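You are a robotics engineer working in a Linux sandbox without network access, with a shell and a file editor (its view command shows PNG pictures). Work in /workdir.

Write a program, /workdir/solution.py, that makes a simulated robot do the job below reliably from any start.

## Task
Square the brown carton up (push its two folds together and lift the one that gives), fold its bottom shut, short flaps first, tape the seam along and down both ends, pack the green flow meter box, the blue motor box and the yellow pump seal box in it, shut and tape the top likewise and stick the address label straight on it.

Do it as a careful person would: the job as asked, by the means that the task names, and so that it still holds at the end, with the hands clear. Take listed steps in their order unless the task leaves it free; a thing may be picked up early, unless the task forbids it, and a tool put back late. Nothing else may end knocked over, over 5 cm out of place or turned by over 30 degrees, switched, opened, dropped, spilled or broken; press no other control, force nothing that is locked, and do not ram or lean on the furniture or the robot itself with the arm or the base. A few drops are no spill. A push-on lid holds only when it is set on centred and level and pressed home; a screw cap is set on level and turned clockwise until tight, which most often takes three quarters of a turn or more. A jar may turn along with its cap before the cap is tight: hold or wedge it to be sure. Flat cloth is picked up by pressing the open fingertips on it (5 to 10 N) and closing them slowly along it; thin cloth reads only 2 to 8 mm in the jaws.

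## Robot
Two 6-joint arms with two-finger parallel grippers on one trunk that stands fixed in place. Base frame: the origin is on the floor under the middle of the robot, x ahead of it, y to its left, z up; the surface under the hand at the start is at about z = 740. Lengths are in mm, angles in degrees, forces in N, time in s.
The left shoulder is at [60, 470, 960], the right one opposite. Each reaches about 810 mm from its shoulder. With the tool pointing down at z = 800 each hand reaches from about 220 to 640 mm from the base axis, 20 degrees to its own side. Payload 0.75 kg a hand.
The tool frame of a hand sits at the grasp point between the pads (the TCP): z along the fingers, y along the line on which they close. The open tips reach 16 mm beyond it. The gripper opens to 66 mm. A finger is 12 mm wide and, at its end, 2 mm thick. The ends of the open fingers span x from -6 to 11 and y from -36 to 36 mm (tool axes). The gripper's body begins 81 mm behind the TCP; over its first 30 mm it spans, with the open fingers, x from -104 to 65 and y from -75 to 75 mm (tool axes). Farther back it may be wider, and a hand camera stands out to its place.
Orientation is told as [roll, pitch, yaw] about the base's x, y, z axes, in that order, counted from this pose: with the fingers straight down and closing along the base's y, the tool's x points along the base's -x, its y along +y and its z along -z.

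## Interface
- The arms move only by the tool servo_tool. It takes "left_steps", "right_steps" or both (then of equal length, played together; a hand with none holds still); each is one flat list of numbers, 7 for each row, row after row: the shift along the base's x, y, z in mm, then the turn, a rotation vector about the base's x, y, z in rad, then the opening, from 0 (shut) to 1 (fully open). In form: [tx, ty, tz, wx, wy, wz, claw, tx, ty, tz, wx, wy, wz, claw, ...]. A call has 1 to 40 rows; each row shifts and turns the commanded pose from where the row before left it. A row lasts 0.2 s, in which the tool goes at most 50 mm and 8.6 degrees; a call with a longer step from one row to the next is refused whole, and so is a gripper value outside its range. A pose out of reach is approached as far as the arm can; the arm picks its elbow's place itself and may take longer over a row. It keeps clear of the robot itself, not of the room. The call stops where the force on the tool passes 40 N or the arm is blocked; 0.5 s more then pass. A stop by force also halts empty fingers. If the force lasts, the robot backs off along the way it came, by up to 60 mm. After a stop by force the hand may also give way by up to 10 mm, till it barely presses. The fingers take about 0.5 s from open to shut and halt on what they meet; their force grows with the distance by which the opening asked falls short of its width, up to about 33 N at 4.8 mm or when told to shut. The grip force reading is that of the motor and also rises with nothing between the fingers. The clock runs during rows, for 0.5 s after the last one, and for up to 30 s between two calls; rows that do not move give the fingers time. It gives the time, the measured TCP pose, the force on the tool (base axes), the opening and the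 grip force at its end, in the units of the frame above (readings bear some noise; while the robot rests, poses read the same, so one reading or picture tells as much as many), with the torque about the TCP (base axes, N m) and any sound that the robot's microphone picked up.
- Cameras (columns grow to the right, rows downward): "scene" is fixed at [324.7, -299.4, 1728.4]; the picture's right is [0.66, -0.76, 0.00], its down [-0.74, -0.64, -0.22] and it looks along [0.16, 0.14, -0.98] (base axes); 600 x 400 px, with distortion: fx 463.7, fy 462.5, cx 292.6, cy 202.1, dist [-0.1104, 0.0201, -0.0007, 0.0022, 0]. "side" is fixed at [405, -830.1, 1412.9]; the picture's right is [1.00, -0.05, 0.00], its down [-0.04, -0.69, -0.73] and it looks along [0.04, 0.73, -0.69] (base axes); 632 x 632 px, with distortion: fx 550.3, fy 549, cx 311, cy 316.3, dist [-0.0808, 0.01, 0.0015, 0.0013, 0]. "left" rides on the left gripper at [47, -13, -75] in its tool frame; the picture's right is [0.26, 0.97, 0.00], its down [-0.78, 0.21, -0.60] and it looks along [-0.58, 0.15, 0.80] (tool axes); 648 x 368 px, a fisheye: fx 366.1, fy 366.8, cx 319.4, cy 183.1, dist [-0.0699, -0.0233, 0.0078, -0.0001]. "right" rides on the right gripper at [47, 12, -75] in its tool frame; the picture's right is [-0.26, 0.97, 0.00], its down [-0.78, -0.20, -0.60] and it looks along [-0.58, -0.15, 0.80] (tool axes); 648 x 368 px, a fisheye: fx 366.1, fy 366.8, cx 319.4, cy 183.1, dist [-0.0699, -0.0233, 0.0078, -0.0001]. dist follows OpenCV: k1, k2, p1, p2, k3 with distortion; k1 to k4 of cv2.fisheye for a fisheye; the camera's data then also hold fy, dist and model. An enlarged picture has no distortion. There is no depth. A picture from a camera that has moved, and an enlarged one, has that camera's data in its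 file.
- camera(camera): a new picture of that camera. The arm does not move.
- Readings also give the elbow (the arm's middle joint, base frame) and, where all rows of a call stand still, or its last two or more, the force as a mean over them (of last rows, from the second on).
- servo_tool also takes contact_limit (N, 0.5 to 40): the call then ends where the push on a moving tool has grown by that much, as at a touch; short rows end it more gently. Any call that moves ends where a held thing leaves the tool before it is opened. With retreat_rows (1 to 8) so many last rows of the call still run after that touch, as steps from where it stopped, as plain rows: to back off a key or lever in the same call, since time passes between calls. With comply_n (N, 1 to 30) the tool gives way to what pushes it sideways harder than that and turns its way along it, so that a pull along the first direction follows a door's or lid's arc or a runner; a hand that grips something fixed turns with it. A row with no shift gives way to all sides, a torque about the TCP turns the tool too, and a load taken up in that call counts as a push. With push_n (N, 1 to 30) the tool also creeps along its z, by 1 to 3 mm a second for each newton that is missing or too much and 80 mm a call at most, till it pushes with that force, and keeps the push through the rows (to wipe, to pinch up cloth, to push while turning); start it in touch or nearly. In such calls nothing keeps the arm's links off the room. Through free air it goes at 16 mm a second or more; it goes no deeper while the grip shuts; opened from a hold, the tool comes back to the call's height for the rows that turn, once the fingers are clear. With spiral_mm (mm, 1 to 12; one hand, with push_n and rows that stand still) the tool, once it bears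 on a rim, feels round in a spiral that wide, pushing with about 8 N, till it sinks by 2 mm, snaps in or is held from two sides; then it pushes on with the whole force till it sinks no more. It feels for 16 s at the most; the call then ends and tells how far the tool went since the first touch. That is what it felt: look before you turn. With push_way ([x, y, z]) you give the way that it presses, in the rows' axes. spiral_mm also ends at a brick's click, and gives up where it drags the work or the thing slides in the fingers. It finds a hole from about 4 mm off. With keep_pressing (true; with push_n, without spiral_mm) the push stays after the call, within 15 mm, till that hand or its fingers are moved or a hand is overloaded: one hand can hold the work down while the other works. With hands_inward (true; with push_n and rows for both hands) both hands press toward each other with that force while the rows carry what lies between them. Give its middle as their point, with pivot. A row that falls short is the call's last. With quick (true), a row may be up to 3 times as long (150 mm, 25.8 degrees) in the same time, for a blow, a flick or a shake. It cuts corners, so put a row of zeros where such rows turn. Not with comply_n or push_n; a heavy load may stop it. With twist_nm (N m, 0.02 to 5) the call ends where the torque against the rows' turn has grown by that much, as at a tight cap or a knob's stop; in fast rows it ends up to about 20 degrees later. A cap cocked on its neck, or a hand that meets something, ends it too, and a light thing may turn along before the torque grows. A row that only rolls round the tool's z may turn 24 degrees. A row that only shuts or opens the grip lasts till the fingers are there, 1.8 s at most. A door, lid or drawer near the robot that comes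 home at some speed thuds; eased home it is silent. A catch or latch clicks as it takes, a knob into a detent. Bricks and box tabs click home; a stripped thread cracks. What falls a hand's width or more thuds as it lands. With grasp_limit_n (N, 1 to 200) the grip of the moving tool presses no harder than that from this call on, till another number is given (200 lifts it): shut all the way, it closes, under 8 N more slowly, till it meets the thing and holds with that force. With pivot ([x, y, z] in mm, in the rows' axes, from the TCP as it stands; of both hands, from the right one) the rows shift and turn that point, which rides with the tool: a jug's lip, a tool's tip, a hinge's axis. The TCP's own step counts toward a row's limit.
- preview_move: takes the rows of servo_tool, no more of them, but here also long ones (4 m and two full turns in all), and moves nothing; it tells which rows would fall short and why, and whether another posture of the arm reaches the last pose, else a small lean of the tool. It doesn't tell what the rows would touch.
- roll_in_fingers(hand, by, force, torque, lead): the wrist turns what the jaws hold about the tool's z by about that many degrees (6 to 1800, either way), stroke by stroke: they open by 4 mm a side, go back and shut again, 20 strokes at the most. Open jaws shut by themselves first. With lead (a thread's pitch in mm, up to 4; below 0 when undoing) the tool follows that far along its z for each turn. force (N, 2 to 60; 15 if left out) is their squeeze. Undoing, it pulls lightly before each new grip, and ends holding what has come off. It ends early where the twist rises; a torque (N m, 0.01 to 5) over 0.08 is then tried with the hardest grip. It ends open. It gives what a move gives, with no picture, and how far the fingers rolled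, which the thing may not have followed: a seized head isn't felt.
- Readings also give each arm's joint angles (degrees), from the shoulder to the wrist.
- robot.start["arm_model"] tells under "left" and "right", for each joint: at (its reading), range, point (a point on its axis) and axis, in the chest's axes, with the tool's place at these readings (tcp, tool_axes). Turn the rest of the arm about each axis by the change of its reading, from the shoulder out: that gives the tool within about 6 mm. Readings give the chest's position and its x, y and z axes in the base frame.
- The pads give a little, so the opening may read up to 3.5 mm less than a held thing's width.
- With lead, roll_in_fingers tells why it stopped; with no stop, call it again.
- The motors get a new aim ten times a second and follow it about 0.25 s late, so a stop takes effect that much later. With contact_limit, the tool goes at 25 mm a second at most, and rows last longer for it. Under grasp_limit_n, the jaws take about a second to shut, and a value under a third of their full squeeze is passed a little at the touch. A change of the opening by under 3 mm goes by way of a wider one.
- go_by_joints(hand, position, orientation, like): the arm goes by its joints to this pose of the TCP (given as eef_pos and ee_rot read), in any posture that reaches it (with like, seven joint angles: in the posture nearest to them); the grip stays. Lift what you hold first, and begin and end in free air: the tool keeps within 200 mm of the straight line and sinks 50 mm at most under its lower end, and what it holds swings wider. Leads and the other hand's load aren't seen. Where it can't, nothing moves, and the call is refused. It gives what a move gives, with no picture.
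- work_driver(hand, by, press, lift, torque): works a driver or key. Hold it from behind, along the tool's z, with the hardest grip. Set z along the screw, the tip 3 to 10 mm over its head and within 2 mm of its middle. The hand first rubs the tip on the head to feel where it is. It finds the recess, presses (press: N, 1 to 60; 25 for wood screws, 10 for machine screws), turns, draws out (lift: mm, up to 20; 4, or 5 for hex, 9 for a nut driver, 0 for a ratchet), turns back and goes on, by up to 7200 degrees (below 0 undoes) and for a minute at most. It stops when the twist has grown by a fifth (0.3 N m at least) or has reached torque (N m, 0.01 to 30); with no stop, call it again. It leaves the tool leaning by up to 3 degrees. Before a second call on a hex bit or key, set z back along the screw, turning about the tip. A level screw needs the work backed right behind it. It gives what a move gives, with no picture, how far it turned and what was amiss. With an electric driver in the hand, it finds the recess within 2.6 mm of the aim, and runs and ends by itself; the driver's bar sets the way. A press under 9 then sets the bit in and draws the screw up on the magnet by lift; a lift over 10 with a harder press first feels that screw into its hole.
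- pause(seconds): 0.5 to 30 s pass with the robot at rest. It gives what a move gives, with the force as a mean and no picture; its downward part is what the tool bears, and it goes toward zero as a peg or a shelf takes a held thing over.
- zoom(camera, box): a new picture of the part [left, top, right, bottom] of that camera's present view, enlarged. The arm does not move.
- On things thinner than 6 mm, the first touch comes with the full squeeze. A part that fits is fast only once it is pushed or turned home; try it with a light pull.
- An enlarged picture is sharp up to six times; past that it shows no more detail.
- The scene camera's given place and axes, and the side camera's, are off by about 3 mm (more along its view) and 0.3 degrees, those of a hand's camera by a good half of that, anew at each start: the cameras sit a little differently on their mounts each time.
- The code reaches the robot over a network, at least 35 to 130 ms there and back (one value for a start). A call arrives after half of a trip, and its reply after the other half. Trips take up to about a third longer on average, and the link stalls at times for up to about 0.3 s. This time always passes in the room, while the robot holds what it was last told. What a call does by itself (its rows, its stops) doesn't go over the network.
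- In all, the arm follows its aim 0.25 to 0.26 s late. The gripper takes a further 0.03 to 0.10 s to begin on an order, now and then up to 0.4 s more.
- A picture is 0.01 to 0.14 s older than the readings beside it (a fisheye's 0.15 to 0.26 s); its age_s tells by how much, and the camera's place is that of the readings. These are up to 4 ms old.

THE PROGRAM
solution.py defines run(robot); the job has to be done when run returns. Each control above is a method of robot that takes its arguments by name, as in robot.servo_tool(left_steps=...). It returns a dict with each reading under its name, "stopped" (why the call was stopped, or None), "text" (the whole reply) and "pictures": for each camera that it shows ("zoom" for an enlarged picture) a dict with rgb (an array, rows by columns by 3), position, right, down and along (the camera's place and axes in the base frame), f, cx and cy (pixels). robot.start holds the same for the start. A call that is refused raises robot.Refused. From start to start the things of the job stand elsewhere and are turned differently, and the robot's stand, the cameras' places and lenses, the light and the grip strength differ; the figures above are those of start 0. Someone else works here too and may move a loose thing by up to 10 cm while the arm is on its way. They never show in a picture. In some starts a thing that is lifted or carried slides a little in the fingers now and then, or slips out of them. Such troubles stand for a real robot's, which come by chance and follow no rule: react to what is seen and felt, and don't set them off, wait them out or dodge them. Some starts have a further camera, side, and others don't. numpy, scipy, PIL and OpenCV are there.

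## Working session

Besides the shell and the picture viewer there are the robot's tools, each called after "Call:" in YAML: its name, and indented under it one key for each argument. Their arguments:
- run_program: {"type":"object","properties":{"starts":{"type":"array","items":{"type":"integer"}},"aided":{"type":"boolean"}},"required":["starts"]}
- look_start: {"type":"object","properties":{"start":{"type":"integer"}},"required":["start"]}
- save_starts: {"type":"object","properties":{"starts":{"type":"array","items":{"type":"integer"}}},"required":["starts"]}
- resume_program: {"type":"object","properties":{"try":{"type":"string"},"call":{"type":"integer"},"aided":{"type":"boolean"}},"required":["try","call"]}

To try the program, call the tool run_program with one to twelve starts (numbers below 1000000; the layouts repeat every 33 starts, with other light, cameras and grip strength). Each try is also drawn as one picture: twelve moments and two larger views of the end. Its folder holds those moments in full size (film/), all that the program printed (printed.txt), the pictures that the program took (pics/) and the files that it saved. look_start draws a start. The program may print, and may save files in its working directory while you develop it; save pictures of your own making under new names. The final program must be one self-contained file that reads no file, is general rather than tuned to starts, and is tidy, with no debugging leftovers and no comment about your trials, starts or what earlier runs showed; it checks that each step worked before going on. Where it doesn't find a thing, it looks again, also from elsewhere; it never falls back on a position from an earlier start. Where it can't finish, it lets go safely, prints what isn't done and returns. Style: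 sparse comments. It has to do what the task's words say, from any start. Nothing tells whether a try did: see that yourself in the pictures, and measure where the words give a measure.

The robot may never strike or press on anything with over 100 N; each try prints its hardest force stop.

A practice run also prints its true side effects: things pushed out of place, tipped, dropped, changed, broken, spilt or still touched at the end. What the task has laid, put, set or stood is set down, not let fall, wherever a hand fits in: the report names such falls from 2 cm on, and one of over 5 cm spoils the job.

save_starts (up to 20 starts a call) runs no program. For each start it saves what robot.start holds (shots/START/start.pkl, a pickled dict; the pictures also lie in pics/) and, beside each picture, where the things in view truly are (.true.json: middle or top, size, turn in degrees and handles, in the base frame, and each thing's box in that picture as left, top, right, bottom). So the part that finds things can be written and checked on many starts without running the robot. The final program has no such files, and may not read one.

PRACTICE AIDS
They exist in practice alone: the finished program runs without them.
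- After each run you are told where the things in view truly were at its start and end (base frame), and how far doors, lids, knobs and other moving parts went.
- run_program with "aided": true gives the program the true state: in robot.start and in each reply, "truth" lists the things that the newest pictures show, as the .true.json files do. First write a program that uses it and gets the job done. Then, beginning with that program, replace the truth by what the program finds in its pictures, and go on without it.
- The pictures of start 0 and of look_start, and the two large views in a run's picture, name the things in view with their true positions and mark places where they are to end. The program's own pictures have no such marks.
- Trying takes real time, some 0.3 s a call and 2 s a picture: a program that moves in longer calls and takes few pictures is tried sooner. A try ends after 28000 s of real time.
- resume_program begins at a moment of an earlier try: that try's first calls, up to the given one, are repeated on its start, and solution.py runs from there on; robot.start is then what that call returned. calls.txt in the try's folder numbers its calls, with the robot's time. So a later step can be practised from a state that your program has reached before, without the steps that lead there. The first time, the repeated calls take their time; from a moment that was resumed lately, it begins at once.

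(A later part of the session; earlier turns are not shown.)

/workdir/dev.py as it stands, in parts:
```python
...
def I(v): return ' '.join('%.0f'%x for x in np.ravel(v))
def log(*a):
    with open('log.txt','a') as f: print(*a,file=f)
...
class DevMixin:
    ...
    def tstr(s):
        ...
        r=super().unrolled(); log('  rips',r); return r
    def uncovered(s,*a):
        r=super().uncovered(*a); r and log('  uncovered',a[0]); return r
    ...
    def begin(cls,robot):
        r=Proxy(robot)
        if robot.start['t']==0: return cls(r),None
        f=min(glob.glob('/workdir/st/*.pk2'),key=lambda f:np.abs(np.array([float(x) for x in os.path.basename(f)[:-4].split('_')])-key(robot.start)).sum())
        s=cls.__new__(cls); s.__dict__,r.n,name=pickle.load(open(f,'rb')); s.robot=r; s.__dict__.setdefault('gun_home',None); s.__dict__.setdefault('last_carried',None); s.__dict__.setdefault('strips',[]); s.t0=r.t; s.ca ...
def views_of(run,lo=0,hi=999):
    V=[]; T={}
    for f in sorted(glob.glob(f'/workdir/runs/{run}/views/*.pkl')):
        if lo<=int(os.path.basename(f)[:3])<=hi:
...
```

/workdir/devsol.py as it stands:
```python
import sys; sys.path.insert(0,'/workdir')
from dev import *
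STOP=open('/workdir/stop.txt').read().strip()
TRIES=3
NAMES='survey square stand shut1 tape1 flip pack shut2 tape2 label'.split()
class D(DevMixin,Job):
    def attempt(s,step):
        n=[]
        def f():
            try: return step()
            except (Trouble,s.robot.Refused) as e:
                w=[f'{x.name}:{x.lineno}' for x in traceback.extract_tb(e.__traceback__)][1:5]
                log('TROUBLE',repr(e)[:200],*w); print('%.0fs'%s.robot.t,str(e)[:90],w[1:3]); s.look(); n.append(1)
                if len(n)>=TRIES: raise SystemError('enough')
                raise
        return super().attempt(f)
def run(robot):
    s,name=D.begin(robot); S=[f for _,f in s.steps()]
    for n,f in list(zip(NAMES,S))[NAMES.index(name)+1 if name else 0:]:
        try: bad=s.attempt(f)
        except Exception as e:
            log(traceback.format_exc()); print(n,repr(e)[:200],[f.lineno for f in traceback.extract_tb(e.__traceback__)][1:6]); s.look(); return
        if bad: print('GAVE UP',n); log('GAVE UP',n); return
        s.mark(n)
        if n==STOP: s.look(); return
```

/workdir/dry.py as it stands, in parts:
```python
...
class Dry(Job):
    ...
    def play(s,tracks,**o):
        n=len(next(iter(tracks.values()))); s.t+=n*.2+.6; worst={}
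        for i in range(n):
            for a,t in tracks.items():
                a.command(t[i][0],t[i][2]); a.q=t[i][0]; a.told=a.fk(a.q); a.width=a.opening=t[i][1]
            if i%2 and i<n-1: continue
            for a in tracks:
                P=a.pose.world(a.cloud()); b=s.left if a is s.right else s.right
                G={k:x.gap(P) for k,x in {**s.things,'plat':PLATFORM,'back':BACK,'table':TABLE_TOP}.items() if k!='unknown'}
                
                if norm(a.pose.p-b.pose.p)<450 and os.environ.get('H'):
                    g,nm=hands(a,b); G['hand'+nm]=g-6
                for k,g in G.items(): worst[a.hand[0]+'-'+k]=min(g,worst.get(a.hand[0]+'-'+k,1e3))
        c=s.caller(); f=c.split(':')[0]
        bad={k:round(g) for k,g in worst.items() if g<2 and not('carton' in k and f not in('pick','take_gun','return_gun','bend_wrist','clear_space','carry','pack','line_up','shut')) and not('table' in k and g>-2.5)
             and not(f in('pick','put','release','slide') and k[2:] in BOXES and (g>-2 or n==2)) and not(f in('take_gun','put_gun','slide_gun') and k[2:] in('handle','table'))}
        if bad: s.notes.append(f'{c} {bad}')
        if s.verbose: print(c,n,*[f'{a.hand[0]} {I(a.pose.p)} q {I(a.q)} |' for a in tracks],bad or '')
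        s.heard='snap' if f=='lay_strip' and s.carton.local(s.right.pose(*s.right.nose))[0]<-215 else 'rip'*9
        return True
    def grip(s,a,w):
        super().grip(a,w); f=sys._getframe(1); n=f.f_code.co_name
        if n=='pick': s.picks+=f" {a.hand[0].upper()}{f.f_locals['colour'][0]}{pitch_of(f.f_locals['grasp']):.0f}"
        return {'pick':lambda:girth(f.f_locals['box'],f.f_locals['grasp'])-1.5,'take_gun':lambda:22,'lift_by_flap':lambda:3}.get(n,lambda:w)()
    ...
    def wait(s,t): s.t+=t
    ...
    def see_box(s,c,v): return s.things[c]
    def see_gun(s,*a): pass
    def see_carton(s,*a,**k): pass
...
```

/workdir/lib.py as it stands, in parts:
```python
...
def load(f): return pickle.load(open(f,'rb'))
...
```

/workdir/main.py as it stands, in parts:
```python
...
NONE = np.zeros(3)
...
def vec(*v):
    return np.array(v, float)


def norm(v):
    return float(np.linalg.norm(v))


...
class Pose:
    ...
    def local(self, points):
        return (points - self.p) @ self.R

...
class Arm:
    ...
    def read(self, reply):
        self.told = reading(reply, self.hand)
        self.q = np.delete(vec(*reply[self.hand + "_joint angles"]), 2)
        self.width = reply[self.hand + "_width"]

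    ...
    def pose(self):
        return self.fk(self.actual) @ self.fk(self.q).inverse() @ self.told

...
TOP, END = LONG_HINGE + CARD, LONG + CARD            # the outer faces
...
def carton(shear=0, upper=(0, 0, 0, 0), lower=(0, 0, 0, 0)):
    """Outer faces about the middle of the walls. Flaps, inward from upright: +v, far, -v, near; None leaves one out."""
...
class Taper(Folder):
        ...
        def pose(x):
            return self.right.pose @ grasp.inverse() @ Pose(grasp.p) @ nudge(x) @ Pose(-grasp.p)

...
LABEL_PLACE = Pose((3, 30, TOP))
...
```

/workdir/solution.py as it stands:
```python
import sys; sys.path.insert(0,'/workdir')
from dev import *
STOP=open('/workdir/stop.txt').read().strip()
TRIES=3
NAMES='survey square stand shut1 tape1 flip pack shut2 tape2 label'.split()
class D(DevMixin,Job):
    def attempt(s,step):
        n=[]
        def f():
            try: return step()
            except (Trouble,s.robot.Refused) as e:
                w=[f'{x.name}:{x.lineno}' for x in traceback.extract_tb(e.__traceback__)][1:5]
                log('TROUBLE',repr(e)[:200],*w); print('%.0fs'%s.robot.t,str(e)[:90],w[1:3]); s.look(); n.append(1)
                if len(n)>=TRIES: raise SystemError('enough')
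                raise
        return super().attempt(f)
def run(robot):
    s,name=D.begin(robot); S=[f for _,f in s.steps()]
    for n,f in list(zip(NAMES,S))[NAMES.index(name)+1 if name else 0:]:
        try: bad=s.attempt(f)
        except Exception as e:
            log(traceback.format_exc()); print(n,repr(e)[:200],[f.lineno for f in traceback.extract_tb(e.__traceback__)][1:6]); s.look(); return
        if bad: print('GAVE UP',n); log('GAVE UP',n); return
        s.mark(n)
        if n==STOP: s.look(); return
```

```bash
cd /workdir; nproc; python3 - <<'E'
s=open('dry.py').read()
s=s.replace("def see_gun(s,*a): pass","def see_gun(s,*a): return 0\n    def stuck_label(s): return s.carton@LABEL_PLACE\n    def label_in_hand(s,h): return Pose(NONE)")
s=s.replace("else 'rip'*9","else 'rip'*9").replace("and not('carton' in k and f not in('pick',","and not('carton' in k and f not in('take_label','pick',")
open('dry.py','w').write(s)
s=open('dev.py').read()
s=s.replace("    def uncovered(s,*a):","""    def see_gun(s):
        s.nsee=getattr(s,'nsee',0)+1; f=sys._getframe(1)
        if getattr(s,'inject','')==('top' if s.upright else 'bottom') and s.carton.local(s.right.pose(*s.right.nose))[2]<TOP-30:
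            s.inject=''; s.grip(s.right,27); s.wait(.5); s.grip(s.right,0); log('INJECTED')
        r=super().see_gun(); log('  see_gun %.0f'%r,s.tstr()); return r
    def label_in_hand(s,h):
        r=super().label_in_hand(h); log('  label in hand',r and I([*r.p,r.yaw])); return r
    def stuck_label(s):
        r=super().stuck_label(); log('  stuck label',r and I([*s.carton.local(r.p),r.yaw-s.carton.yaw])); return r
    def uncovered(s,*a):""")
s=s.replace("s.__dict__.setdefault('strips',[]);","s.__dict__.setdefault('strips',[]); s.__dict__.setdefault('pushed',{'long','short'});")
s=s.replace("if robot.start['t']==0: return cls(r),None","""if robot.start['t']==0:
            s=cls(r)
            for l in open('/workdir/inject.txt'):
                k,what=l.split()
                if norm(vec(*pickle.load(open(f'/workdir/shots/{k}/start.pkl','rb'))['left_eef_pos'])-robot.start['left_eef_pos'])<1: s.inject=what
            return s,None""")
open('dev.py','w').write(s)
E
printf "3 bottom\n5 top\n" > inject.txt
(for p in "0 1 2 3 4 5 6 7" "8 9 10 11 12 13 14 15" "16 17 18 19 20 21 22 23" "24 25 26 27 28 29 30 31 32"; do N=3 ./py dry.py $p > d_${p%% *}.txt 2>&1 & done; wait); cat d_0.txt d_8.txt d_16.txt d_24.txt | cut -c1-200
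```

```text
2
0 819s 420 -180 -90 15  Lg22>423,152 Ly22>315,278 slider Lb38>531,242 slidelr Lg22>351,152 [10] Rg22>454,-120 Lb22>351,152 [8] Rb30>383,-79 Ly22>333,152 [2] Ry30>407,-182 => ok
      fold_shorts:1627 left stretch 614
      release:1115 {'r-table': -13}
      take_label:1993 {'l-label': -2}
1 813s 420 -180 -100 45  Lg22>333,152 Ly22>441,134 Rb22>459,26 Lb22>477,224 slidelr [10] Rg22>454,-110 Lb22>333,152 [8] Rb30>383,-69 Ly22>333,152 [2] Ry30>407,-172 => ok
      pick:1101 {'r-carton': 1}
      release:1115 {'r-table': -13}
      take_label:1993 {'l-label': -2}
2 825s 420 -165 -100 37  Ly22>315,278 Lb22>549,242 slidelr slidelr Lg22>333,152 [10] Rg22>454,-110 Lb22>333,152 [8] Rb30>383,-69 Ly22>333,152 [2] Ry30>407,-172 => ok
      release:1115 {'r-table': -13}
      take_label:1992 {'l-label': 0}
      take_label:1993 {'l-label': -2}
3 792s 420 -150 -100 30  slidel Ly22>459,278 slidelr Lg22>315,152 [10] Rg22>454,-110 Lb22>333,152 [8] Rb30>383,-69 Ly22>333,152 [2] Ry30>407,-172 => ok
      release:1115 {'r-table': -13}
      take_label:1993 {'l-label': -2}
4 799s 420 -150 -90 0  Ly30>459,152 Lb22>387,260 Rg38>315,170 slider slidelr [10] Rg22>439,-120 Lb22>351,152 [8] Rb30>368,-79 Ly22>315,170 [2] Ry30>392,-182 => ok
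      release:1115 {'r-table': -13}
      take_label:1992 {'l-label': 0}
      take_label:1993 {'l-label': -2}
5 763s 420 -195 -90 132  Ry22>441,-10 Ly14>441,260 slidelr [10] Rg22>454,-110 Lb22>333,152 [8] Rb30>383,-69 Ly22>333,152 [2] Ry30>407,-172 => ok
      pop:1365 {'r-roll': -2}
      release:1115 {'r-table': -13}
      take_label:1993 {'l-label': -2}
6 789s 420 -150 -90 0  Ly22>459,152 slidel Rb30>513,44 slidelr [9] Rg30>454,-110 Lb30>333,152 [8] Rb30>383,-69 Ly22>333,152 [2] Ry30>407,-172 => ok
      release:1115 {'r-table': -13}
      take_label:1993 {'l-label': -2}
7 759s 436 -91 -94 46  Ly22>531,134 Lb22>441,80 Lg14>333,152 [10] Rg22>454,-110 Lb22>333,152 [8] Rb30>383,-69 Ly22>333,152 [2] Ry30>407,-172 => ok
      release:1115 {'r-table': -13}
      take_label:1993 {'l-label': -2}
8 820s 420 -150 -90 0  Lg22>351,242 Ly22>549,296 Rb38>495,44 slidelr Lg22>333,152 [10] Rg22>454,-110 Lb22>333,152 [8] Rb30>383,-69 Ly22>333,152 [2] Ry30>407,-172 => ok
      release:1115 {'r-table': -13}
      take_label:1993 {'l-label': -2}
9 820s 420 -195 -90 22  Lg22>423,152 Lb22>315,278 slidelr Ly22>405,278 Lg22>315,152 [10] Rg22>439,-110 Lb22>315,152 [8] Rb30>368,-69 Ly22>315,170 [2] Ry30>392,-172 => ok
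      release:1115 {'r-table': -13}
      take_label:1992 {'l-label': 0}
      take_label:1993 {'l-label': -2}
10 797s 420 -150 -100 30  Lg22>315,134 Ry30>477,62 Ly6>477,296 slidelr [10] Rg22>454,-110 Lb22>333,152 [8] Rb30>383,-69 Ly22>333,152 [2] Ry30>407,-172 => ok
      release:1115 {'r-table': -13}
      take_label:1993 {'l-label': -2}
11 767s 420 -150 -90 0  Lg22>333,152 Lb22>495,62 slidelr [10] Rg22>454,-110 Lb22>333,152 [8] Rb30>383,-69 Ly22>333,152 [2] Ry30>407,-172 => ok
      release:1115 {'r-table': -13}
      take_label:1993 {'l-label': -2}
12 806s 420 0 -90 75  Lb22>495,188 slidel Ly30>531,332 slidelr Lg22>333,152 [10] Rg22>454,-110 Lb22>333,152 [8] Rb30>383,-69 Ly38>333,152 [2] Ry30>407,-172 => ok
      release:1115 {'r-table': -13}
      take_label:1993 {'l-label': -2}
13 762s 420 -135 -90 8  Lb22>333,278 slidelr Lg22>333,152 [10] Rg22>454,-110 Lb22>333,152 [8] Rb30>383,-69 Ly22>333,152 [2] Ry30>407,-172 => ok
      put_gun:1835 {'r-back': 1}
      put_gun:1836 {'r-back': 2}
      release:1115 {'r-back': 2, 'r-table': -13}
14 810s 420 -195 -90 23  Ly22>441,116 Rg46>495,26 slidelr Lb22>315,278 Lg30>333,152 [10] Rg22>439,-120 Lb22>315,170 [8] Rb30>368,-79 Ly22>315,170 [2] Ry30>392,-182 => ok
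      release:1115 {'r-table': -13}
      take_label:1992 {'l-label': 0}
      take_label:1993 {'l-label': -2}
15 773s 420 -150 -100 30  Lg22>333,152 Ly30>513,134 slidelr [10] Rg22>454,-110 Lb22>333,152 [8] Rb30>383,-69 Ly22>333,152 [2] Ry30>407,-172 => ok
      release:1115 {'r-table': -13}
      take_label:1993 {'l-label': -2}
16 801s 420 -150 -90 0  Ly46>477,134 Lb22>513,44 slidelr Lg22>333,152 [10] Rg22>454,-110 Lb22>333,152 [8] Rb30>383,-69 Ly22>333,152 [2] Ry30>407,-172 => ok
      release:1115 {'r-table': -13}
      take_label:1993 {'l-label': -2}
17 838s 420 -150 -90 0  Lg22>423,278 Lb22>477,62 slider slidelr Ly14>333,278 Lg22>333,152 [10] Rg22>454,-110 Lb22>333,152 [8] Rb30>383,-69 Ly22>333,152 [2] Ry30>407,-172 => ok
      release:1115 {'r-table': -13}
      take_label:1993 {'l-label': -2}
18 812s 420 -180 -100 45  Lb14>423,242 Ry38>459,-10 Ly30>531,278 slidelr slidelr [10] Rg22>454,-110 Lb14>333,152 [8] Rb30>383,-69 Ly22>333,152 [2] Ry30>407,-172 => ok
      pick:1093 {'l-feeder': 0}
      pick:1094 {'l-feeder': 0}
      pick:1101 {'l-feeder': 0}
19 809s 419 -165 -79 41  Lb22>441,134 Rg30>333,152 Ry22>441,-10 Ly14>531,188 slider [10] Rg22>454,-110 Lb22>333,152 [8] Rb30>383,-69 Ly22>333,152 [2] Ry30>407,-172 => ok
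      pick:1093 {'l-label': -1, 'l-feeder': -1}
      release:1115 {'r-table': -13}
      take_label:1992 {'l-label': 0}
20 756s 420 -135 -90 8  Lg22>333,152 slidelr [10] Rg22>454,-110 Lb22>333,152 [8] Rb30>383,-69 Ly22>333,152 [2] Ry30>407,-172 => ok
      take_gun:1800 {'r-back': -13}
      put_gun:1833 {'r-back': -1}
      put_gun:1834 {'r-back': -13}
21 815s 405 -210 -80 113  Lg22>441,134 Lb30>549,188 slider slidelr Ly22>351,278 Lg22>333,152 [10] Rg22>454,-110 Lb22>333,152 [8] Rb30>383,-69 Ly22>333,152 [2] Ry30>407,-172 => ok
      pick:1092 {'l-label': 0}
      pick:1093 {'l-label': -1}
      release:1115 {'r-table': -13}
22 827s 420 -195 -90 23  Lg22>333,152 Lb22>441,98 Ry22>459,-10 Ly30>459,206 slidelr [10] Rg22>454,-110 Lb22>333,152 [8] Rb30>383,-69 Ly22>333,152 [2] Ry30>407,-172 => ok
      pick:1093 {'l-label': -2, 'l-feeder': -1}
      pick:1094 {'l-label': -2, 'l-feeder': -1}
      pick:1101 {'l-feeder': -1}
23 763s 420 -150 -90 39  Lb22>441,152 slidelr Lg22>315,134 [10] Rg22>454,-110 Lb22>315,134 [8] Rb22>383,-69 Ly22>333,152 [2] Ry30>407,-172 => ok
      release:1115 {'r-table': -13}
      take_label:1993 {'l-label': -2}
24 751s 420 -195 -90 22  Ly22>423,260 slidelr Lg22>315,170 [10] Rg22>454,-110 [8] Rb22>383,-69 Ly22>333,152 [2] Ry30>407,-172 => ok
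      release:1115 {'r-table': -13}
      take_label:1993 {'l-label': -2}
25 768s 420 -150 -100 30  Lg22>333,152 Ly22>423,260 slidelr [10] Rg22>454,-110 Lb22>333,152 [8] Rb30>383,-69 Ly22>333,152 [2] Ry30>407,-172 => ok
      release:1115 {'r-table': -13}
      take_label:1993 {'l-label': -2}
26 802s 405 -210 -80 113  Lb22>459,188 slider Ly30>567,206 slidelr Lg22>333,152 [10] Rg22>454,-110 Lb22>333,152 [8] Rb30>383,-69 Ly22>333,152 [2] Ry30>407,-172 => ok
      put:1107 {'l-label': -1}
      release:1115 {'r-table': -13}
      take_label:1992 {'l-label': 0}
27 740s 420 -150 -90 0  slidelr Lg22>315,152 [10] Rg22>454,-110 Lb14>333,152 [8] Rb30>383,-69 Ly6>333,152 [2] Ry30>407,-172 => ok
      release:1115 {'r-table': -13}
      take_label:1993 {'l-label': -2}
28 777s 414 -150 -86 18  Ly22>477,134 slider Lg22>333,152 [10] Rg22>454,-110 Lb22>333,152 [8] Rb30>383,-69 Ly22>333,152 [2] Ry30>407,-172 => ok
      release:1115 {'r-table': -13}
      take_label:1992 {'l-label': 0}
      take_label:1993 {'l-label': -2}
29 780s 420 -180 -100 45  Ly6>423,260 Lb22>315,278 slidelr Lg22>333,152 [10] Rg22>454,-110 Lb22>333,152 [8] Rb30>383,-69 Ly22>333,152 [2] Ry30>407,-172 => ok
      release:1115 {'r-table': -13}
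      pick:1101 {'l-label': 0}
      take_label:1993 {'l-label': -2}
30 802s 420 -150 -90 0  Ly22>459,152 Rb30>495,44 slidelr Lg22>333,152 [10] Rg22>454,-110 Lb22>333,152 [8] Rb30>383,-69 Ly22>333,152 [2] Ry30>407,-172 => ok
      release:1115 {'r-table': -13}
      take_label:1992 {'l-label': 0}
      take_label:1993 {'l-label': -2}
31 795s 420 -90 -90 30  Ly22>495,278 Lb22>477,152 slidelr Lg22>333,152 [10] Rg22>454,-110 Lb22>333,152 [8] Rb30>383,-69 Ly22>333,152 [2] Ry30>407,-172 => ok
      release:1115 {'r-table': -13}
      take_label:1992 {'l-label': 0}
      take_label:1993 {'l-label': -2}
32 791s 420 -150 -90 0  Ly22>441,278 slidelr Lb22>315,278 Lg22>333,152 [10] Rg22>454,-110 Lb22>333,152 [8] Rb30>383,-69 Ly22>333,152 [2] Ry30>407,-172 => ok
      release:1115 {'r-table': -13}
      pick:1101 {'l-label': 0}
      take_label:1993 {'l-label': -2}
```

```bash
cd /workdir; cp devsol.py solution.py; cat stop.txt
```

```text
label
```

Call:
run_program:
  starts: [1,3,5,7,10,11,12,14,15,16,18,19]
  aided: true

```text
start 1: the program ran to its end; ended at 1028 s after 670 calls; force stops 0; side effects: none; picture: runs/081_start1/film.png
truly, at the start (base frame, mm): brown carton middle [402.0, -171.0, 742.0], turned -79.0 degrees; green flow meter box middle [396.0, 104.0, 759.0], turned 21.0 degrees; brown carton inside top [358.0, -180.0, 823.0], turned -79.0 degrees; blue motor box middle [530.0, -28.0, 760.0], turned 134.0 degrees; yellow pump seal box middle [386.0, 12.0, 754.0], turned -7.0 degrees; address label middle [553.0, 104.0, 815.0], turned -104.0 degrees; brown carton back bottom flap middle [343.0, -346.0, 751.0], turned to 0.0 degrees (shut 90.0, open 0.0); brown carton back wall middle [432.0, -328.0, 751.0], turned to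 178.0 degrees (shut 90.0, open 0.0); brown carton front bottom flap middle [312.0, -189.0, 742.0], turned to 0.0 degrees (shut 90.0, open 0.0); brown carton left bottom flap middle [311.0, -163.0, 748.0], turned to 0.0 degrees (shut 90.0, open 0.0); brown carton left wall middle [397.0, -147.0, 748.0], turned to 2.0 degrees (shut 90.0, open 0.0); brown carton back top flap middle [522.0, -311.0, 751.0], turned to 0.0 degrees (shut 90.0, open 0.0); brown carton front top flap middle [491.0, -154.0, 742.0], turned to 0.0 degrees (shut 90.0, open 0.0); brown carton left top flap middle [483.0, -130.0, 748.0], turned to 0.0 degrees (shut 90.0, open 0.0); label feeder middle [585.0, 96.0, 777.0], turned -104.0 degrees; red tape gun middle [415.0, -589.0, 769.0], turned 13.0 degrees
truly, at the end (base frame, mm): brown carton middle [422.0, -47.0, 792.0], turned -31.0 degrees; address label middle [398.0, -90.0, 845.0], turned -120.0 degrees; red tape gun middle [415.0, -603.0, 769.0], turned 10.0 degrees
truly, parts that move: brown carton back bottom flap turns from 90 (shut) to 0 (open) degrees: 0 at the start, -2.4 to 90.3 on the way, 90 at the end; brown carton back wall turns from 90 (shut) to 0 (open) degrees: 178 at the start, 45 to 178 on the way, 89.7 at the end; brown carton front bottom flap turns from 90 (shut) to 0 (open) degrees: 0 at the start, 0 to 90.3 on the way, 90 at the end; brown carton left bottom flap turns from 90 (shut) to 0 (open) degrees: 0 at the start, 0 to 141 on the way, 89.7 at the end; brown carton left wall turns from 90 (shut) to 0 (open) degrees: 2 at the start, 2 to 135 on the way, 90.3 at the end; brown carton back top flap turns from 90 (shut) to 0 (open) degrees: 0 at the start, -55.7 to 90.3 on the way, 90.1 at the end; brown carton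 front top flap turns from 90 (shut) to 0 (open) degrees: 0 at the start, -66.2 to 90.3 on the way, 90.3 at the end; brown carton left top flap turns from 90 (shut) to 0 (open) degrees: 0 at the start, 0 to 129 on the way, 90 at the end
833s a thing slipped out of the fingers ['lay_strip:78', 'lay_strip:1881']

start 3: the program ran to its end; ended at 581 s after 364 calls; force stops 0; side effects: none; picture: runs/081_start3/film.png
truly, at the start (base frame, mm): brown carton middle [455.0, -151.0, 742.0], turned -90.0 degrees; green flow meter box middle [321.0, 191.0, 759.0], turned 165.0 degrees; brown carton inside top [410.0, -151.0, 823.0], turned -90.0 degrees; blue motor box middle [414.0, 177.0, 760.0], turned 81.0 degrees; yellow pump seal box middle [555.0, 5.0, 754.0], turned -178.0 degrees; address label middle [518.0, 160.0, 815.0], turned -90.0 degrees; brown carton back wall middle [455.0, -311.0, 751.0], turned to 178.0 degrees (shut 90.0, open 0.0); brown carton back top flap middle [546.0, -311.0, 751.0], turned to 0.0 degrees (shut 90.0, open 0.0); brown carton back bottom flap middle [363.0, -311.0, 751.0], turned to 0.0 degrees (shut 90.0, open 0.0); brown carton right bottom flap middle [367.0, -336.0, 745.0], turned to -0.0 degrees (shut 90.0, open 0.0); brown carton left wall middle [455.0, -126.0, 748.0], turned to 2.0 degrees (shut 90.0, open 0.0); brown carton front top flap middle [546.0, -151.0, 742.0], turned to 0.0 degrees (shut 90.0, open 0.0); brown carton front bottom flap middle [363.0, -151.0, 742.0], turned to 0.0 degrees (shut 90.0, open 0.0); brown carton left top flap middle [542.0, -126.0, 748.0], turned to 0.0 degrees (shut 90.0, open 0.0); brown carton left bottom flap middle [367.0, -126.0, 748.0], turned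 to 0.0 degrees (shut 90.0, open 0.0); label feeder middle [551.0, 160.0, 777.0], turned -90.0 degrees
truly, at the end (base frame, mm): brown carton middle [433.0, -47.0, 871.0], turned 148.0 degrees; green flow meter box middle [321.0, 191.0, 759.0], turned 165.0 degrees; brown carton inside top [389.0, -116.0, 916.0], turned 148.0 degrees; blue motor box middle [414.0, 177.0, 760.0], turned 81.0 degrees; yellow pump seal box middle [439.0, 279.0, 754.0], turned 63.0 degrees; address label middle [518.0, 160.0, 815.0], turned -90.0 degrees; brown carton back wall middle [345.0, -185.0, 871.0], turned to 89.9 degrees (shut 90.0, open 0.0); brown carton back bottom flap middle [363.0, -158.0, 946.0], turned to 53.2 degrees (shut 90.0, open 0.0)
truly, parts that move: brown carton back wall turns from 90 (shut) to 0 (open) degrees: 178 at the start, 45 to 178 on the way, 89.9 at the end; brown carton back top flap turns from 90 (shut) to 0 (open) degrees: 0 at the start, 0 to 2.4 on the way, 0.5 at the end; brown carton back bottom flap turns from 90 (shut) to 0 (open) degrees: 0 at the start, -2.9 to 90.3 on the way, 53.2 at the end; brown carton right bottom flap turns from 90 (shut) to 0 (open) degrees: -0 at the start, -0 to 140.4 on the way, 87.5 at the end; brown carton left wall turns from 90 (shut) to 0 (open) degrees: 2 at the start, 2 to 135 on the way, 90.1 at the end; brown carton front top flap turns from 90 (shut) to 0 (open) degrees: 0 at the start, -1 to 1.5 on the way, 1.5 at the end; brown carton front bottom flap turns from 90 (shut) to 0 (open) degrees: 0 at the start, -0.9 to 90.3 on the way, 53.2 at the end; brown carton left top flap turns from 90 (shut) to 0 (open) degrees: 0 at the start, 0 to 1.1 on the way, 1.1 at the end
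380s the tape does not stick ['lay_strip:78', 'lay_strip:1881']
440s cannot find the tape gun ['return_gun:1943', 'find_gun:1754']
487s cannot find the tape gun ['return_gun:1943', 'find_gun:1754']
534s cannot find the tape gun ['return_gun:1943', 'find_gun:1754']
581s cannot find the tape gun ['return_gun:1943', 'find_gun:1754']
GAVE UP tape1

start 5: the program ran to its end; ended at 661 s after 446 calls; force stops 0; side effects: none; picture: runs/081_start5/film.png
truly, at the start (base frame, mm): brown carton middle [380.0, -180.0, 742.0], turned -90.0 degrees; green flow meter box middle [337.0, 102.0, 759.0], turned -162.0 degrees; brown carton inside top [335.0, -180.0, 823.0], turned -90.0 degrees; blue motor box middle [365.0, 189.0, 760.0], turned -115.0 degrees; yellow pump seal box middle [535.0, -29.0, 754.0], turned -147.0 degrees; address label middle [468.0, 110.0, 815.0], turned -90.0 degrees; brown carton back wall middle [380.0, -340.0, 751.0], turned to 178.0 degrees (shut 90.0, open 0.0); brown carton back top flap middle [471.0, -340.0, 751.0], turned to 0.0 degrees (shut 90.0, open 0.0); brown carton back bottom flap middle [289.0, -340.0, 751.0], turned to 0.0 degrees (shut 90.0, open 0.0); label feeder middle [501.0, 110.0, 777.0], turned -90.0 degrees; brown carton left wall middle [380.0, -155.0, 748.0], turned to 2.0 degrees (shut 90.0, open 0.0); brown carton front top flap middle [471.0, -180.0, 742.0], turned to 0.0 degrees (shut 90.0, open 0.0); brown carton left top flap middle [467.0, -155.0, 748.0], turned to 0.0 degrees (shut 90.0, open 0.0); brown carton front bottom flap middle [289.0, -180.0, 742.0], turned to 0.0 degrees (shut 90.0, open 0.0); brown carton left bottom flap middle [293.0, -155.0, 748.0], turned to 0.0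 degrees (shut 90.0, open 0.0); red tape gun middle [399.0, -616.0, 769.0], turned 10.0 degrees
truly, at the end (base frame, mm): brown carton middle [447.0, -66.0, 871.0], turned 148.0 degrees; green flow meter box middle [337.0, 102.0, 759.0], turned -162.0 degrees; brown carton inside top [404.0, -135.0, 916.0], turned 148.0 degrees; blue motor box middle [365.0, 189.0, 760.0], turned -115.0 degrees; yellow pump seal box middle [442.0, 262.0, 754.0], turned -117.0 degrees; address label middle [468.0, 110.0, 815.0], turned -90.0 degrees; red tape gun middle [403.0, -622.0, 769.0], turned 9.0 degrees; brown carton back wall middle [360.0, -204.0, 871.0], turned to 90.2 degrees (shut 90.0, open 0.0); brown carton back bottom flap middle [382.0, -170.0, 922.0], turned to 90.1 degrees (shut 90.0, open 0.0)
truly, parts that move: brown carton back wall turns from 90 (shut) to 0 (open) degrees: 178 at the start, 45 to 178 on the way, 90.2 at the end; brown carton back top flap turns from 90 (shut) to 0 (open) degrees: 0 at the start, -0.9 to 3.2 on the way, 1.4 at the end; brown carton back bottom flap turns from 90 (shut) to 0 (open) degrees: 0 at the start, -2.7 to 90.3 on the way, 90.1 at the end; brown carton left wall turns from 90 (shut) to 0 (open) degrees: 2 at the start, 2 to 135 on the way, 89.8 at the end; brown carton front top flap turns from 90 (shut) to 0 (open) degrees: 0 at the start, -2.4 to 2.8 on the way, 0.6 at the end; brown carton left top flap turns from 90 (shut) to 0 (open) degrees: 0 at the start, 0 to 0 on the way, 0 at the end; brown carton front bottom flap turns from 90 (shut) to 0 (open) degrees: 0 at the start, 0 to 90.3 on the way, 90.3 at the end; brown carton left bottom flap turns from 90 (shut) to 0 (open) degrees: 0 at the start, 0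 to 140.5 on the way, 90 at the end
646s the tape does not hold the flaps []
646s the tape does not hold the flaps []
646s the tape does not hold the flaps []
646s the tape does not hold the flaps []
646s the tape does not hold the flaps []
GAVE UP tape1

start 7: the program ran to its end; ended at 841 s after 610 calls; force stops 0; side effects: none; picture: runs/081_start7/film.png
truly, at the start (base frame, mm): brown carton middle [436.0, -91.0, 742.0], turned -94.0 degrees; green flow meter box middle [415.0, 381.0, 759.0], turned -19.0 degrees; brown carton inside top [391.0, -88.0, 823.0], turned -94.0 degrees; blue motor box middle [327.0, 108.0, 760.0], turned 116.0 degrees; yellow pump seal box middle [454.0, 123.0, 754.0], turned 158.0 degrees; address label middle [560.0, 267.0, 815.0], turned -70.0 degrees; brown carton left bottom flap middle [351.0, -59.0, 748.0], turned to 0.0 degrees (shut 90.0, open 0.0); brown carton front bottom flap middle [345.0, -84.0, 742.0], turned to 0.0 degrees (shut 90.0, open 0.0); label feeder middle [591.0, 279.0, 777.0], turned -70.0 degrees; brown carton left wall middle [438.0, -66.0, 748.0], turned to 2.0 degrees (shut 90.0, open 0.0); brown carton back bottom flap middle [333.0, -243.0, 751.0], turned to 0.0 degrees (shut 90.0, open 0.0); brown carton back wall middle [424.0, -250.0, 751.0], turned to 178.0 degrees (shut 90.0, open 0.0); brown carton left top flap middle [525.0, -73.0, 748.0], turned to 0.0 degrees (shut 90.0, open 0.0); brown carton front top flap middle [527.0, -98.0, 742.0], turned to 0.0 degrees (shut 90.0, open 0.0); brown carton back top flap middle [515.0, -257.0, 751.0], turned to 0.0 degrees (shut 90.0, open 0.0)
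truly, at the end (base frame, mm): brown carton middle [437.0, -57.0, 792.0], turned -31.0 degrees; green flow meter box middle [427.0, 374.0, 759.0], turned -15.0 degrees; brown carton inside top [395.0, -127.0, 748.0], turned -31.0 degrees; blue motor box middle [435.0, 83.0, 760.0], turned 146.0 degrees; yellow pump seal box middle [527.0, 138.0, 754.0], turned -127.0 degrees; address label middle [560.0, 267.0, 815.0], turned -70.0 degrees; label feeder middle [591.0, 279.0, 777.0], turned -70.0 degrees; red tape gun middle [470.0, -437.0, 769.0], turned -8.0 degrees; brown carton back top flap middle [342.0, -211.0, 880.0], turned to -24.7 degrees (shut 90.0, open 0.0); brown carton front top flap middle [447.0, -40.0, 879.0], turned to -28.7 degrees (shut 90.0, open 0.0)
truly, parts that move: brown carton left bottom flap turns from 90 (shut) to 0 (open) degrees: 0 at the start, 0 to 141.2 on the way, 89.9 at the end; brown carton front bottom flap turns from 90 (shut) to 0 (open) degrees: 0 at the start, -1.6 to 90.3 on the way, 90.2 at the end; brown carton left wall turns from 90 (shut) to 0 (open) degrees: 2 at the start, 2 to 135 on the way, 90.6 at the end; brown carton back bottom flap turns from 90 (shut) to 0 (open) degrees: 0 at the start, -3.3 to 90.3 on the way, 90 at the end; brown carton back wall turns from 90 (shut) to 0 (open) degrees: 178 at the start, 45 to 178 on the way, 89.4 at the end; brown carton left top flap turns from 90 (shut) to 0 (open) degrees: 0 at the start, 0 to 0 on the way, 0 at the end; brown carton front top flap turns from 90 (shut) to 0 (open) degrees: 0 at the start, -61.5 to 1.6 on the way, -28.7 at the end; brown carton back top flap turns from 90 (shut) to 0 (open) degrees: 0 at the start, -54.3 to 3 on the way, -24.7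 at the end
794s the boxes do not get into the carton ['pack:1195']
GAVE UP pack

start 10: the program ran to its end; ended at 706 s after 457 calls; force stops 0; side effects: none; picture: runs/081_start10/film.png
truly, at the start (base frame, mm): brown carton middle [490.0, -147.0, 742.0], turned -118.0 degrees; green flow meter box middle [374.0, 102.0, 759.0], turned -159.0 degrees; brown carton inside top [451.0, -126.0, 823.0], turned -118.0 degrees; blue motor box middle [404.0, 195.0, 760.0], turned 21.0 degrees; yellow pump seal box middle [513.0, 39.0, 754.0], turned 66.0 degrees; address label middle [544.0, 183.0, 815.0], turned -105.0 degrees; brown carton back bottom flap middle [334.0, -244.0, 751.0], turned to 0.0 degrees (shut 90.0, open 0.0); brown carton front bottom flap middle [410.0, -104.0, 742.0], turned to 0.0 degrees (shut 90.0, open 0.0); brown carton left bottom flap middle [425.0, -84.0, 748.0], turned to 0.0 degrees (shut 90.0, open 0.0); brown carton back wall middle [414.0, -288.0, 751.0], turned to 178.0 degrees (shut 90.0, open 0.0); brown carton right bottom flap middle [325.0, -268.0, 745.0], turned to -0.0 degrees (shut 90.0, open 0.0); brown carton left wall middle [502.0, -125.0, 748.0], turned to 2.0 degrees (shut 90.0, open 0.0); brown carton back top flap middle [495.0, -331.0, 751.0], turned to 0.0 degrees (shut 90.0, open 0.0); brown carton front top flap middle [571.0, -191.0, 742.0], turned to 0.0 degrees (shut 90.0, open 0.0); brown carton left top flap middle [579.0, -167.0, 748.0], turned to 0.0 degrees (shut 90.0, open 0.0); label feeder middle [576.0, 174.0, 777.0], turned -105.0 degrees
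truly, at the end (base frame, mm): brown carton middle [437.0, -52.0, 871.0], turned 149.0 degrees; green flow meter box middle [308.0, 136.0, 759.0], turned 47.0 degrees; brown carton inside top [395.0, -122.0, 916.0], turned 149.0 degrees; blue motor box middle [404.0, 195.0, 760.0], turned 21.0 degrees; yellow pump seal box middle [469.0, 279.0, 754.0], turned 61.0 degrees; address label middle [544.0, 183.0, 815.0], turned -105.0 degrees; brown carton left bottom flap middle [451.0, -156.0, 918.0], turned to 90.0 degrees (shut 90.0, open 0.0); brown carton front bottom flap middle [416.0, -87.0, 922.0], turned to 90.3 degrees (shut 90.0, open 0.0); brown carton back bottom flap middle [373.0, -157.0, 922.0], turned to 90.1 degrees (shut 90.0, open 0.0); brown carton left wall middle [486.0, -178.0, 871.0], turned to 89.9 degrees (shut 90.0, open 0.0); brown carton right bottom flap middle [338.0, -88.0, 918.0], turned to 90.0 degrees (shut 90.0, open 0.0); brown carton back wall middle [352.0, -192.0, 871.0], turned to 90.1 degrees (shut 90.0, open 0.0); brown carton right wall middle [303.0, -67.0, 871.0], turned to 89.9 degrees (shut 90.0, open 0.0); brown carton left top flap middle [486.0, -178.0, 784.0], turned to 0.1 degrees (shut 90.0, open 0.0); brown carton front top flap middle [437.0, -53.0, 780.0], turned to 0.9 degrees (shut 90.0, open 0.0); brown carton right top flap middle [303.0, -66.0, 784.0], turned to -0.0 degrees (shut 90.0, open 0.0)
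truly, parts that move: brown carton back bottom flap turns from 90 (shut) to 0 (open) degrees: 0 at the start, -2.5 to 90.3 on the way, 90.1 at the end; brown carton front bottom flap turns from 90 (shut) to 0 (open) degrees: 0 at the start, -0.6 to 90.3 on the way, 90.3 at the end; brown carton left bottom flap turns from 90 (shut) to 0 (open) degrees: 0 at the start, 0 to 141 on the way, 90 at the end; brown carton back wall turns from 90 (shut) to 0 (open) degrees: 178 at the start, 45 to 178 on the way, 90.1 at the end; brown carton right bottom flap turns from 90 (shut) to 0 (open) degrees: -0 at the start, -0 to 139.9 on the way, 90 at the end; brown carton left wall turns from 90 (shut) to 0 (open) degrees: 2 at the start, 2 to 135 on the way, 89.9 at the end; brown carton back top flap turns from 90 (shut) to 0 (open) degrees: 0 at the start, -0.3 to 4.6 on the way, 1 at the end; brown carton front top flap turns from 90 (shut) to 0 (open) degrees: 0 at the start, -0.9 to 1.5 on the way, 0.9 at the end
694s the tape does not hold the flaps []
694s the tape does not hold the flaps []
GAVE UP tape1

start 11: the program ran to its end; ended at 657 s after 398 calls; force stops 0; side effects: pk carton front bottom is still touched; pk gun is still touched; picture: runs/081_start11/film.png
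truly, at the start (base frame, mm): brown carton middle [390.0, -139.0, 742.0], turned -92.0 degrees; green flow meter box middle [351.0, 129.0, 759.0], turned -3.0 degrees; brown carton inside top [346.0, -138.0, 823.0], turned -92.0 degrees; blue motor box middle [428.0, 18.0, 760.0], turned 27.0 degrees; yellow pump seal box middle [437.0, 229.0, 754.0], turned 64.0 degrees; address label middle [561.0, 178.0, 815.0], turned -115.0 degrees; brown carton left bottom flap middle [304.0, -112.0, 748.0], turned to 0.0 degrees (shut 90.0, open 0.0); brown carton front bottom flap middle [299.0, -137.0, 742.0], turned to 0.0 degrees (shut 90.0, open 0.0); brown carton left wall middle [391.0, -114.0, 748.0], turned to 2.0 degrees (shut 90.0, open 0.0); brown carton back bottom flap middle [295.0, -296.0, 751.0], turned to 0.0 degrees (shut 90.0, open 0.0); brown carton back wall middle [386.0, -299.0, 751.0], turned to 178.0 degrees (shut 90.0, open 0.0); brown carton left top flap middle [478.0, -116.0, 748.0], turned to 0.0 degrees (shut 90.0, open 0.0); brown carton front top flap middle [482.0, -142.0, 742.0], turned to 0.0 degrees (shut 90.0, open 0.0); label feeder middle [591.0, 165.0, 777.0], turned -115.0 degrees; brown carton back top flap middle [477.0, -301.0, 751.0], turned to 0.0 degrees (shut 90.0, open 0.0)
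truly, at the end (base frame, mm): brown carton middle [439.0, -55.0, 871.0], turned 149.0 degrees; green flow meter box middle [351.0, 134.0, 759.0], turned -4.0 degrees; brown carton inside top [396.0, -125.0, 916.0], turned 149.0 degrees; blue motor box middle [485.0, 80.0, 760.0], turned 52.0 degrees; yellow pump seal box middle [437.0, 229.0, 754.0], turned 64.0 degrees; address label middle [561.0, 178.0, 815.0], turned -115.0 degrees; brown carton front bottom flap middle [418.0, -90.0, 922.0], turned to 90.3 degrees (shut 90.0, open 0.0); red tape gun middle [175.0, 7.0, 1061.0], turned -33.0 degrees; brown carton right bottom flap middle [339.0, -91.0, 918.0], turned to 90.0 degrees (shut 90.0, open 0.0); brown carton left bottom flap middle [453.0, -159.0, 918.0], turned to 90.0 degrees (shut 90.0, open 0.0); brown carton back bottom flap middle [374.0, -160.0, 922.0], turned to 90.2 degrees (shut 90.0, open 0.0); brown carton right wall middle [305.0, -70.0, 871.0], turned to 89.7 degrees (shut 90.0, open 0.0); brown carton front top flap middle [438.0, -56.0, 780.0], turned to 0.7 degrees (shut 90.0, open 0.0); brown carton back wall middle [353.0, -195.0, 871.0], turned to 90.3 degrees (shut 90.0, open 0.0); brown carton right top flap middle [305.0, -70.0, 784.0], turned to 0.0 degrees (shut 90.0, open 0.0); label feeder middle [591.0, 165.0, 777.0], turned -115.0 degrees
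truly, parts that move: brown carton left bottom flap turns from 90 (shut) to 0 (open) degrees: 0 at the start, 0 to 140.8 on the way, 90 at the end; brown carton front bottom flap turns from 90 (shut) to 0 (open) degrees: 0 at the start, -1.3 to 90.3 on the way, 90.3 at the end; brown carton left wall turns from 90 (shut) to 0 (open) degrees: 2 at the start, 2 to 135 on the way, 89.7 at the end; brown carton back bottom flap turns from 90 (shut) to 0 (open) degrees: 0 at the start, -4.4 to 90.3 on the way, 90.2 at the end; brown carton back wall turns from 90 (shut) to 0 (open) degrees: 178 at the start, 45 to 178 on the way, 90.3 at the end; brown carton left top flap turns from 90 (shut) to 0 (open) degrees: 0 at the start, 0 to 2.2 on the way, 1.3 at the end; brown carton front top flap turns from 90 (shut) to 0 (open) degrees: 0 at the start, -3 to 4 on the way, 0.7 at the end; brown carton back top flap turns from 90 (shut) to 0 (open) degrees: 0 at the start, -1.6 to 4.4 on the way, 1.5 at the end
GAVE UP tape1

start 12: the program ran to its end; ended at 1094 s after 696 calls; force stops 0; side effects: none; picture: runs/081_start12/film.png
truly, at the start (base frame, mm): brown carton middle [420.0, -49.0, 742.0], turned -69.0 degrees; green flow meter box middle [399.0, 323.0, 759.0], turned -173.0 degrees; brown carton inside top [378.0, -65.0, 823.0], turned -69.0 degrees; blue motor box middle [318.0, 185.0, 760.0], turned 26.0 degrees; yellow pump seal box middle [613.0, 98.0, 754.0], turned -163.0 degrees; address label middle [594.0, 225.0, 815.0], turned -73.0 degrees; brown carton left bottom flap middle [329.0, -57.0, 748.0], turned to 0.0 degrees (shut 90.0, open 0.0); brown carton front bottom flap middle [335.0, -82.0, 742.0], turned to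 0.0 degrees (shut 90.0, open 0.0); brown carton left wall middle [411.0, -26.0, 748.0], turned to 2.0 degrees (shut 90.0, open 0.0); brown carton left top flap middle [493.0, 5.0, 748.0], turned to 0.0 degrees (shut 90.0, open 0.0); brown carton back bottom flap middle [392.0, -231.0, 751.0], turned to 0.0 degrees (shut 90.0, open 0.0); brown carton front top flap middle [505.0, -17.0, 742.0], turned to 0.0 degrees (shut 90.0, open 0.0); brown carton back wall middle [477.0, -199.0, 751.0], turned to 178.0 degrees (shut 90.0, open 0.0); brown carton right bottom flap middle [405.0, -253.0, 745.0], turned to -0.0 degrees (shut 90.0, open 0.0); label feeder middle [625.0, 235.0, 777.0], turned -73.0 degrees; brown carton back top flap middle [563.0, -166.0, 751.0], turned to 0.0 degrees (shut 90.0, open 0.0)
truly, at the end (base frame, mm): brown carton middle [417.0, -60.0, 792.0], turned -27.0 degrees; address label middle [391.0, -108.0, 845.0], turned -116.0 degrees; red tape gun middle [472.0, -446.0, 769.0], turned 20.0 degrees
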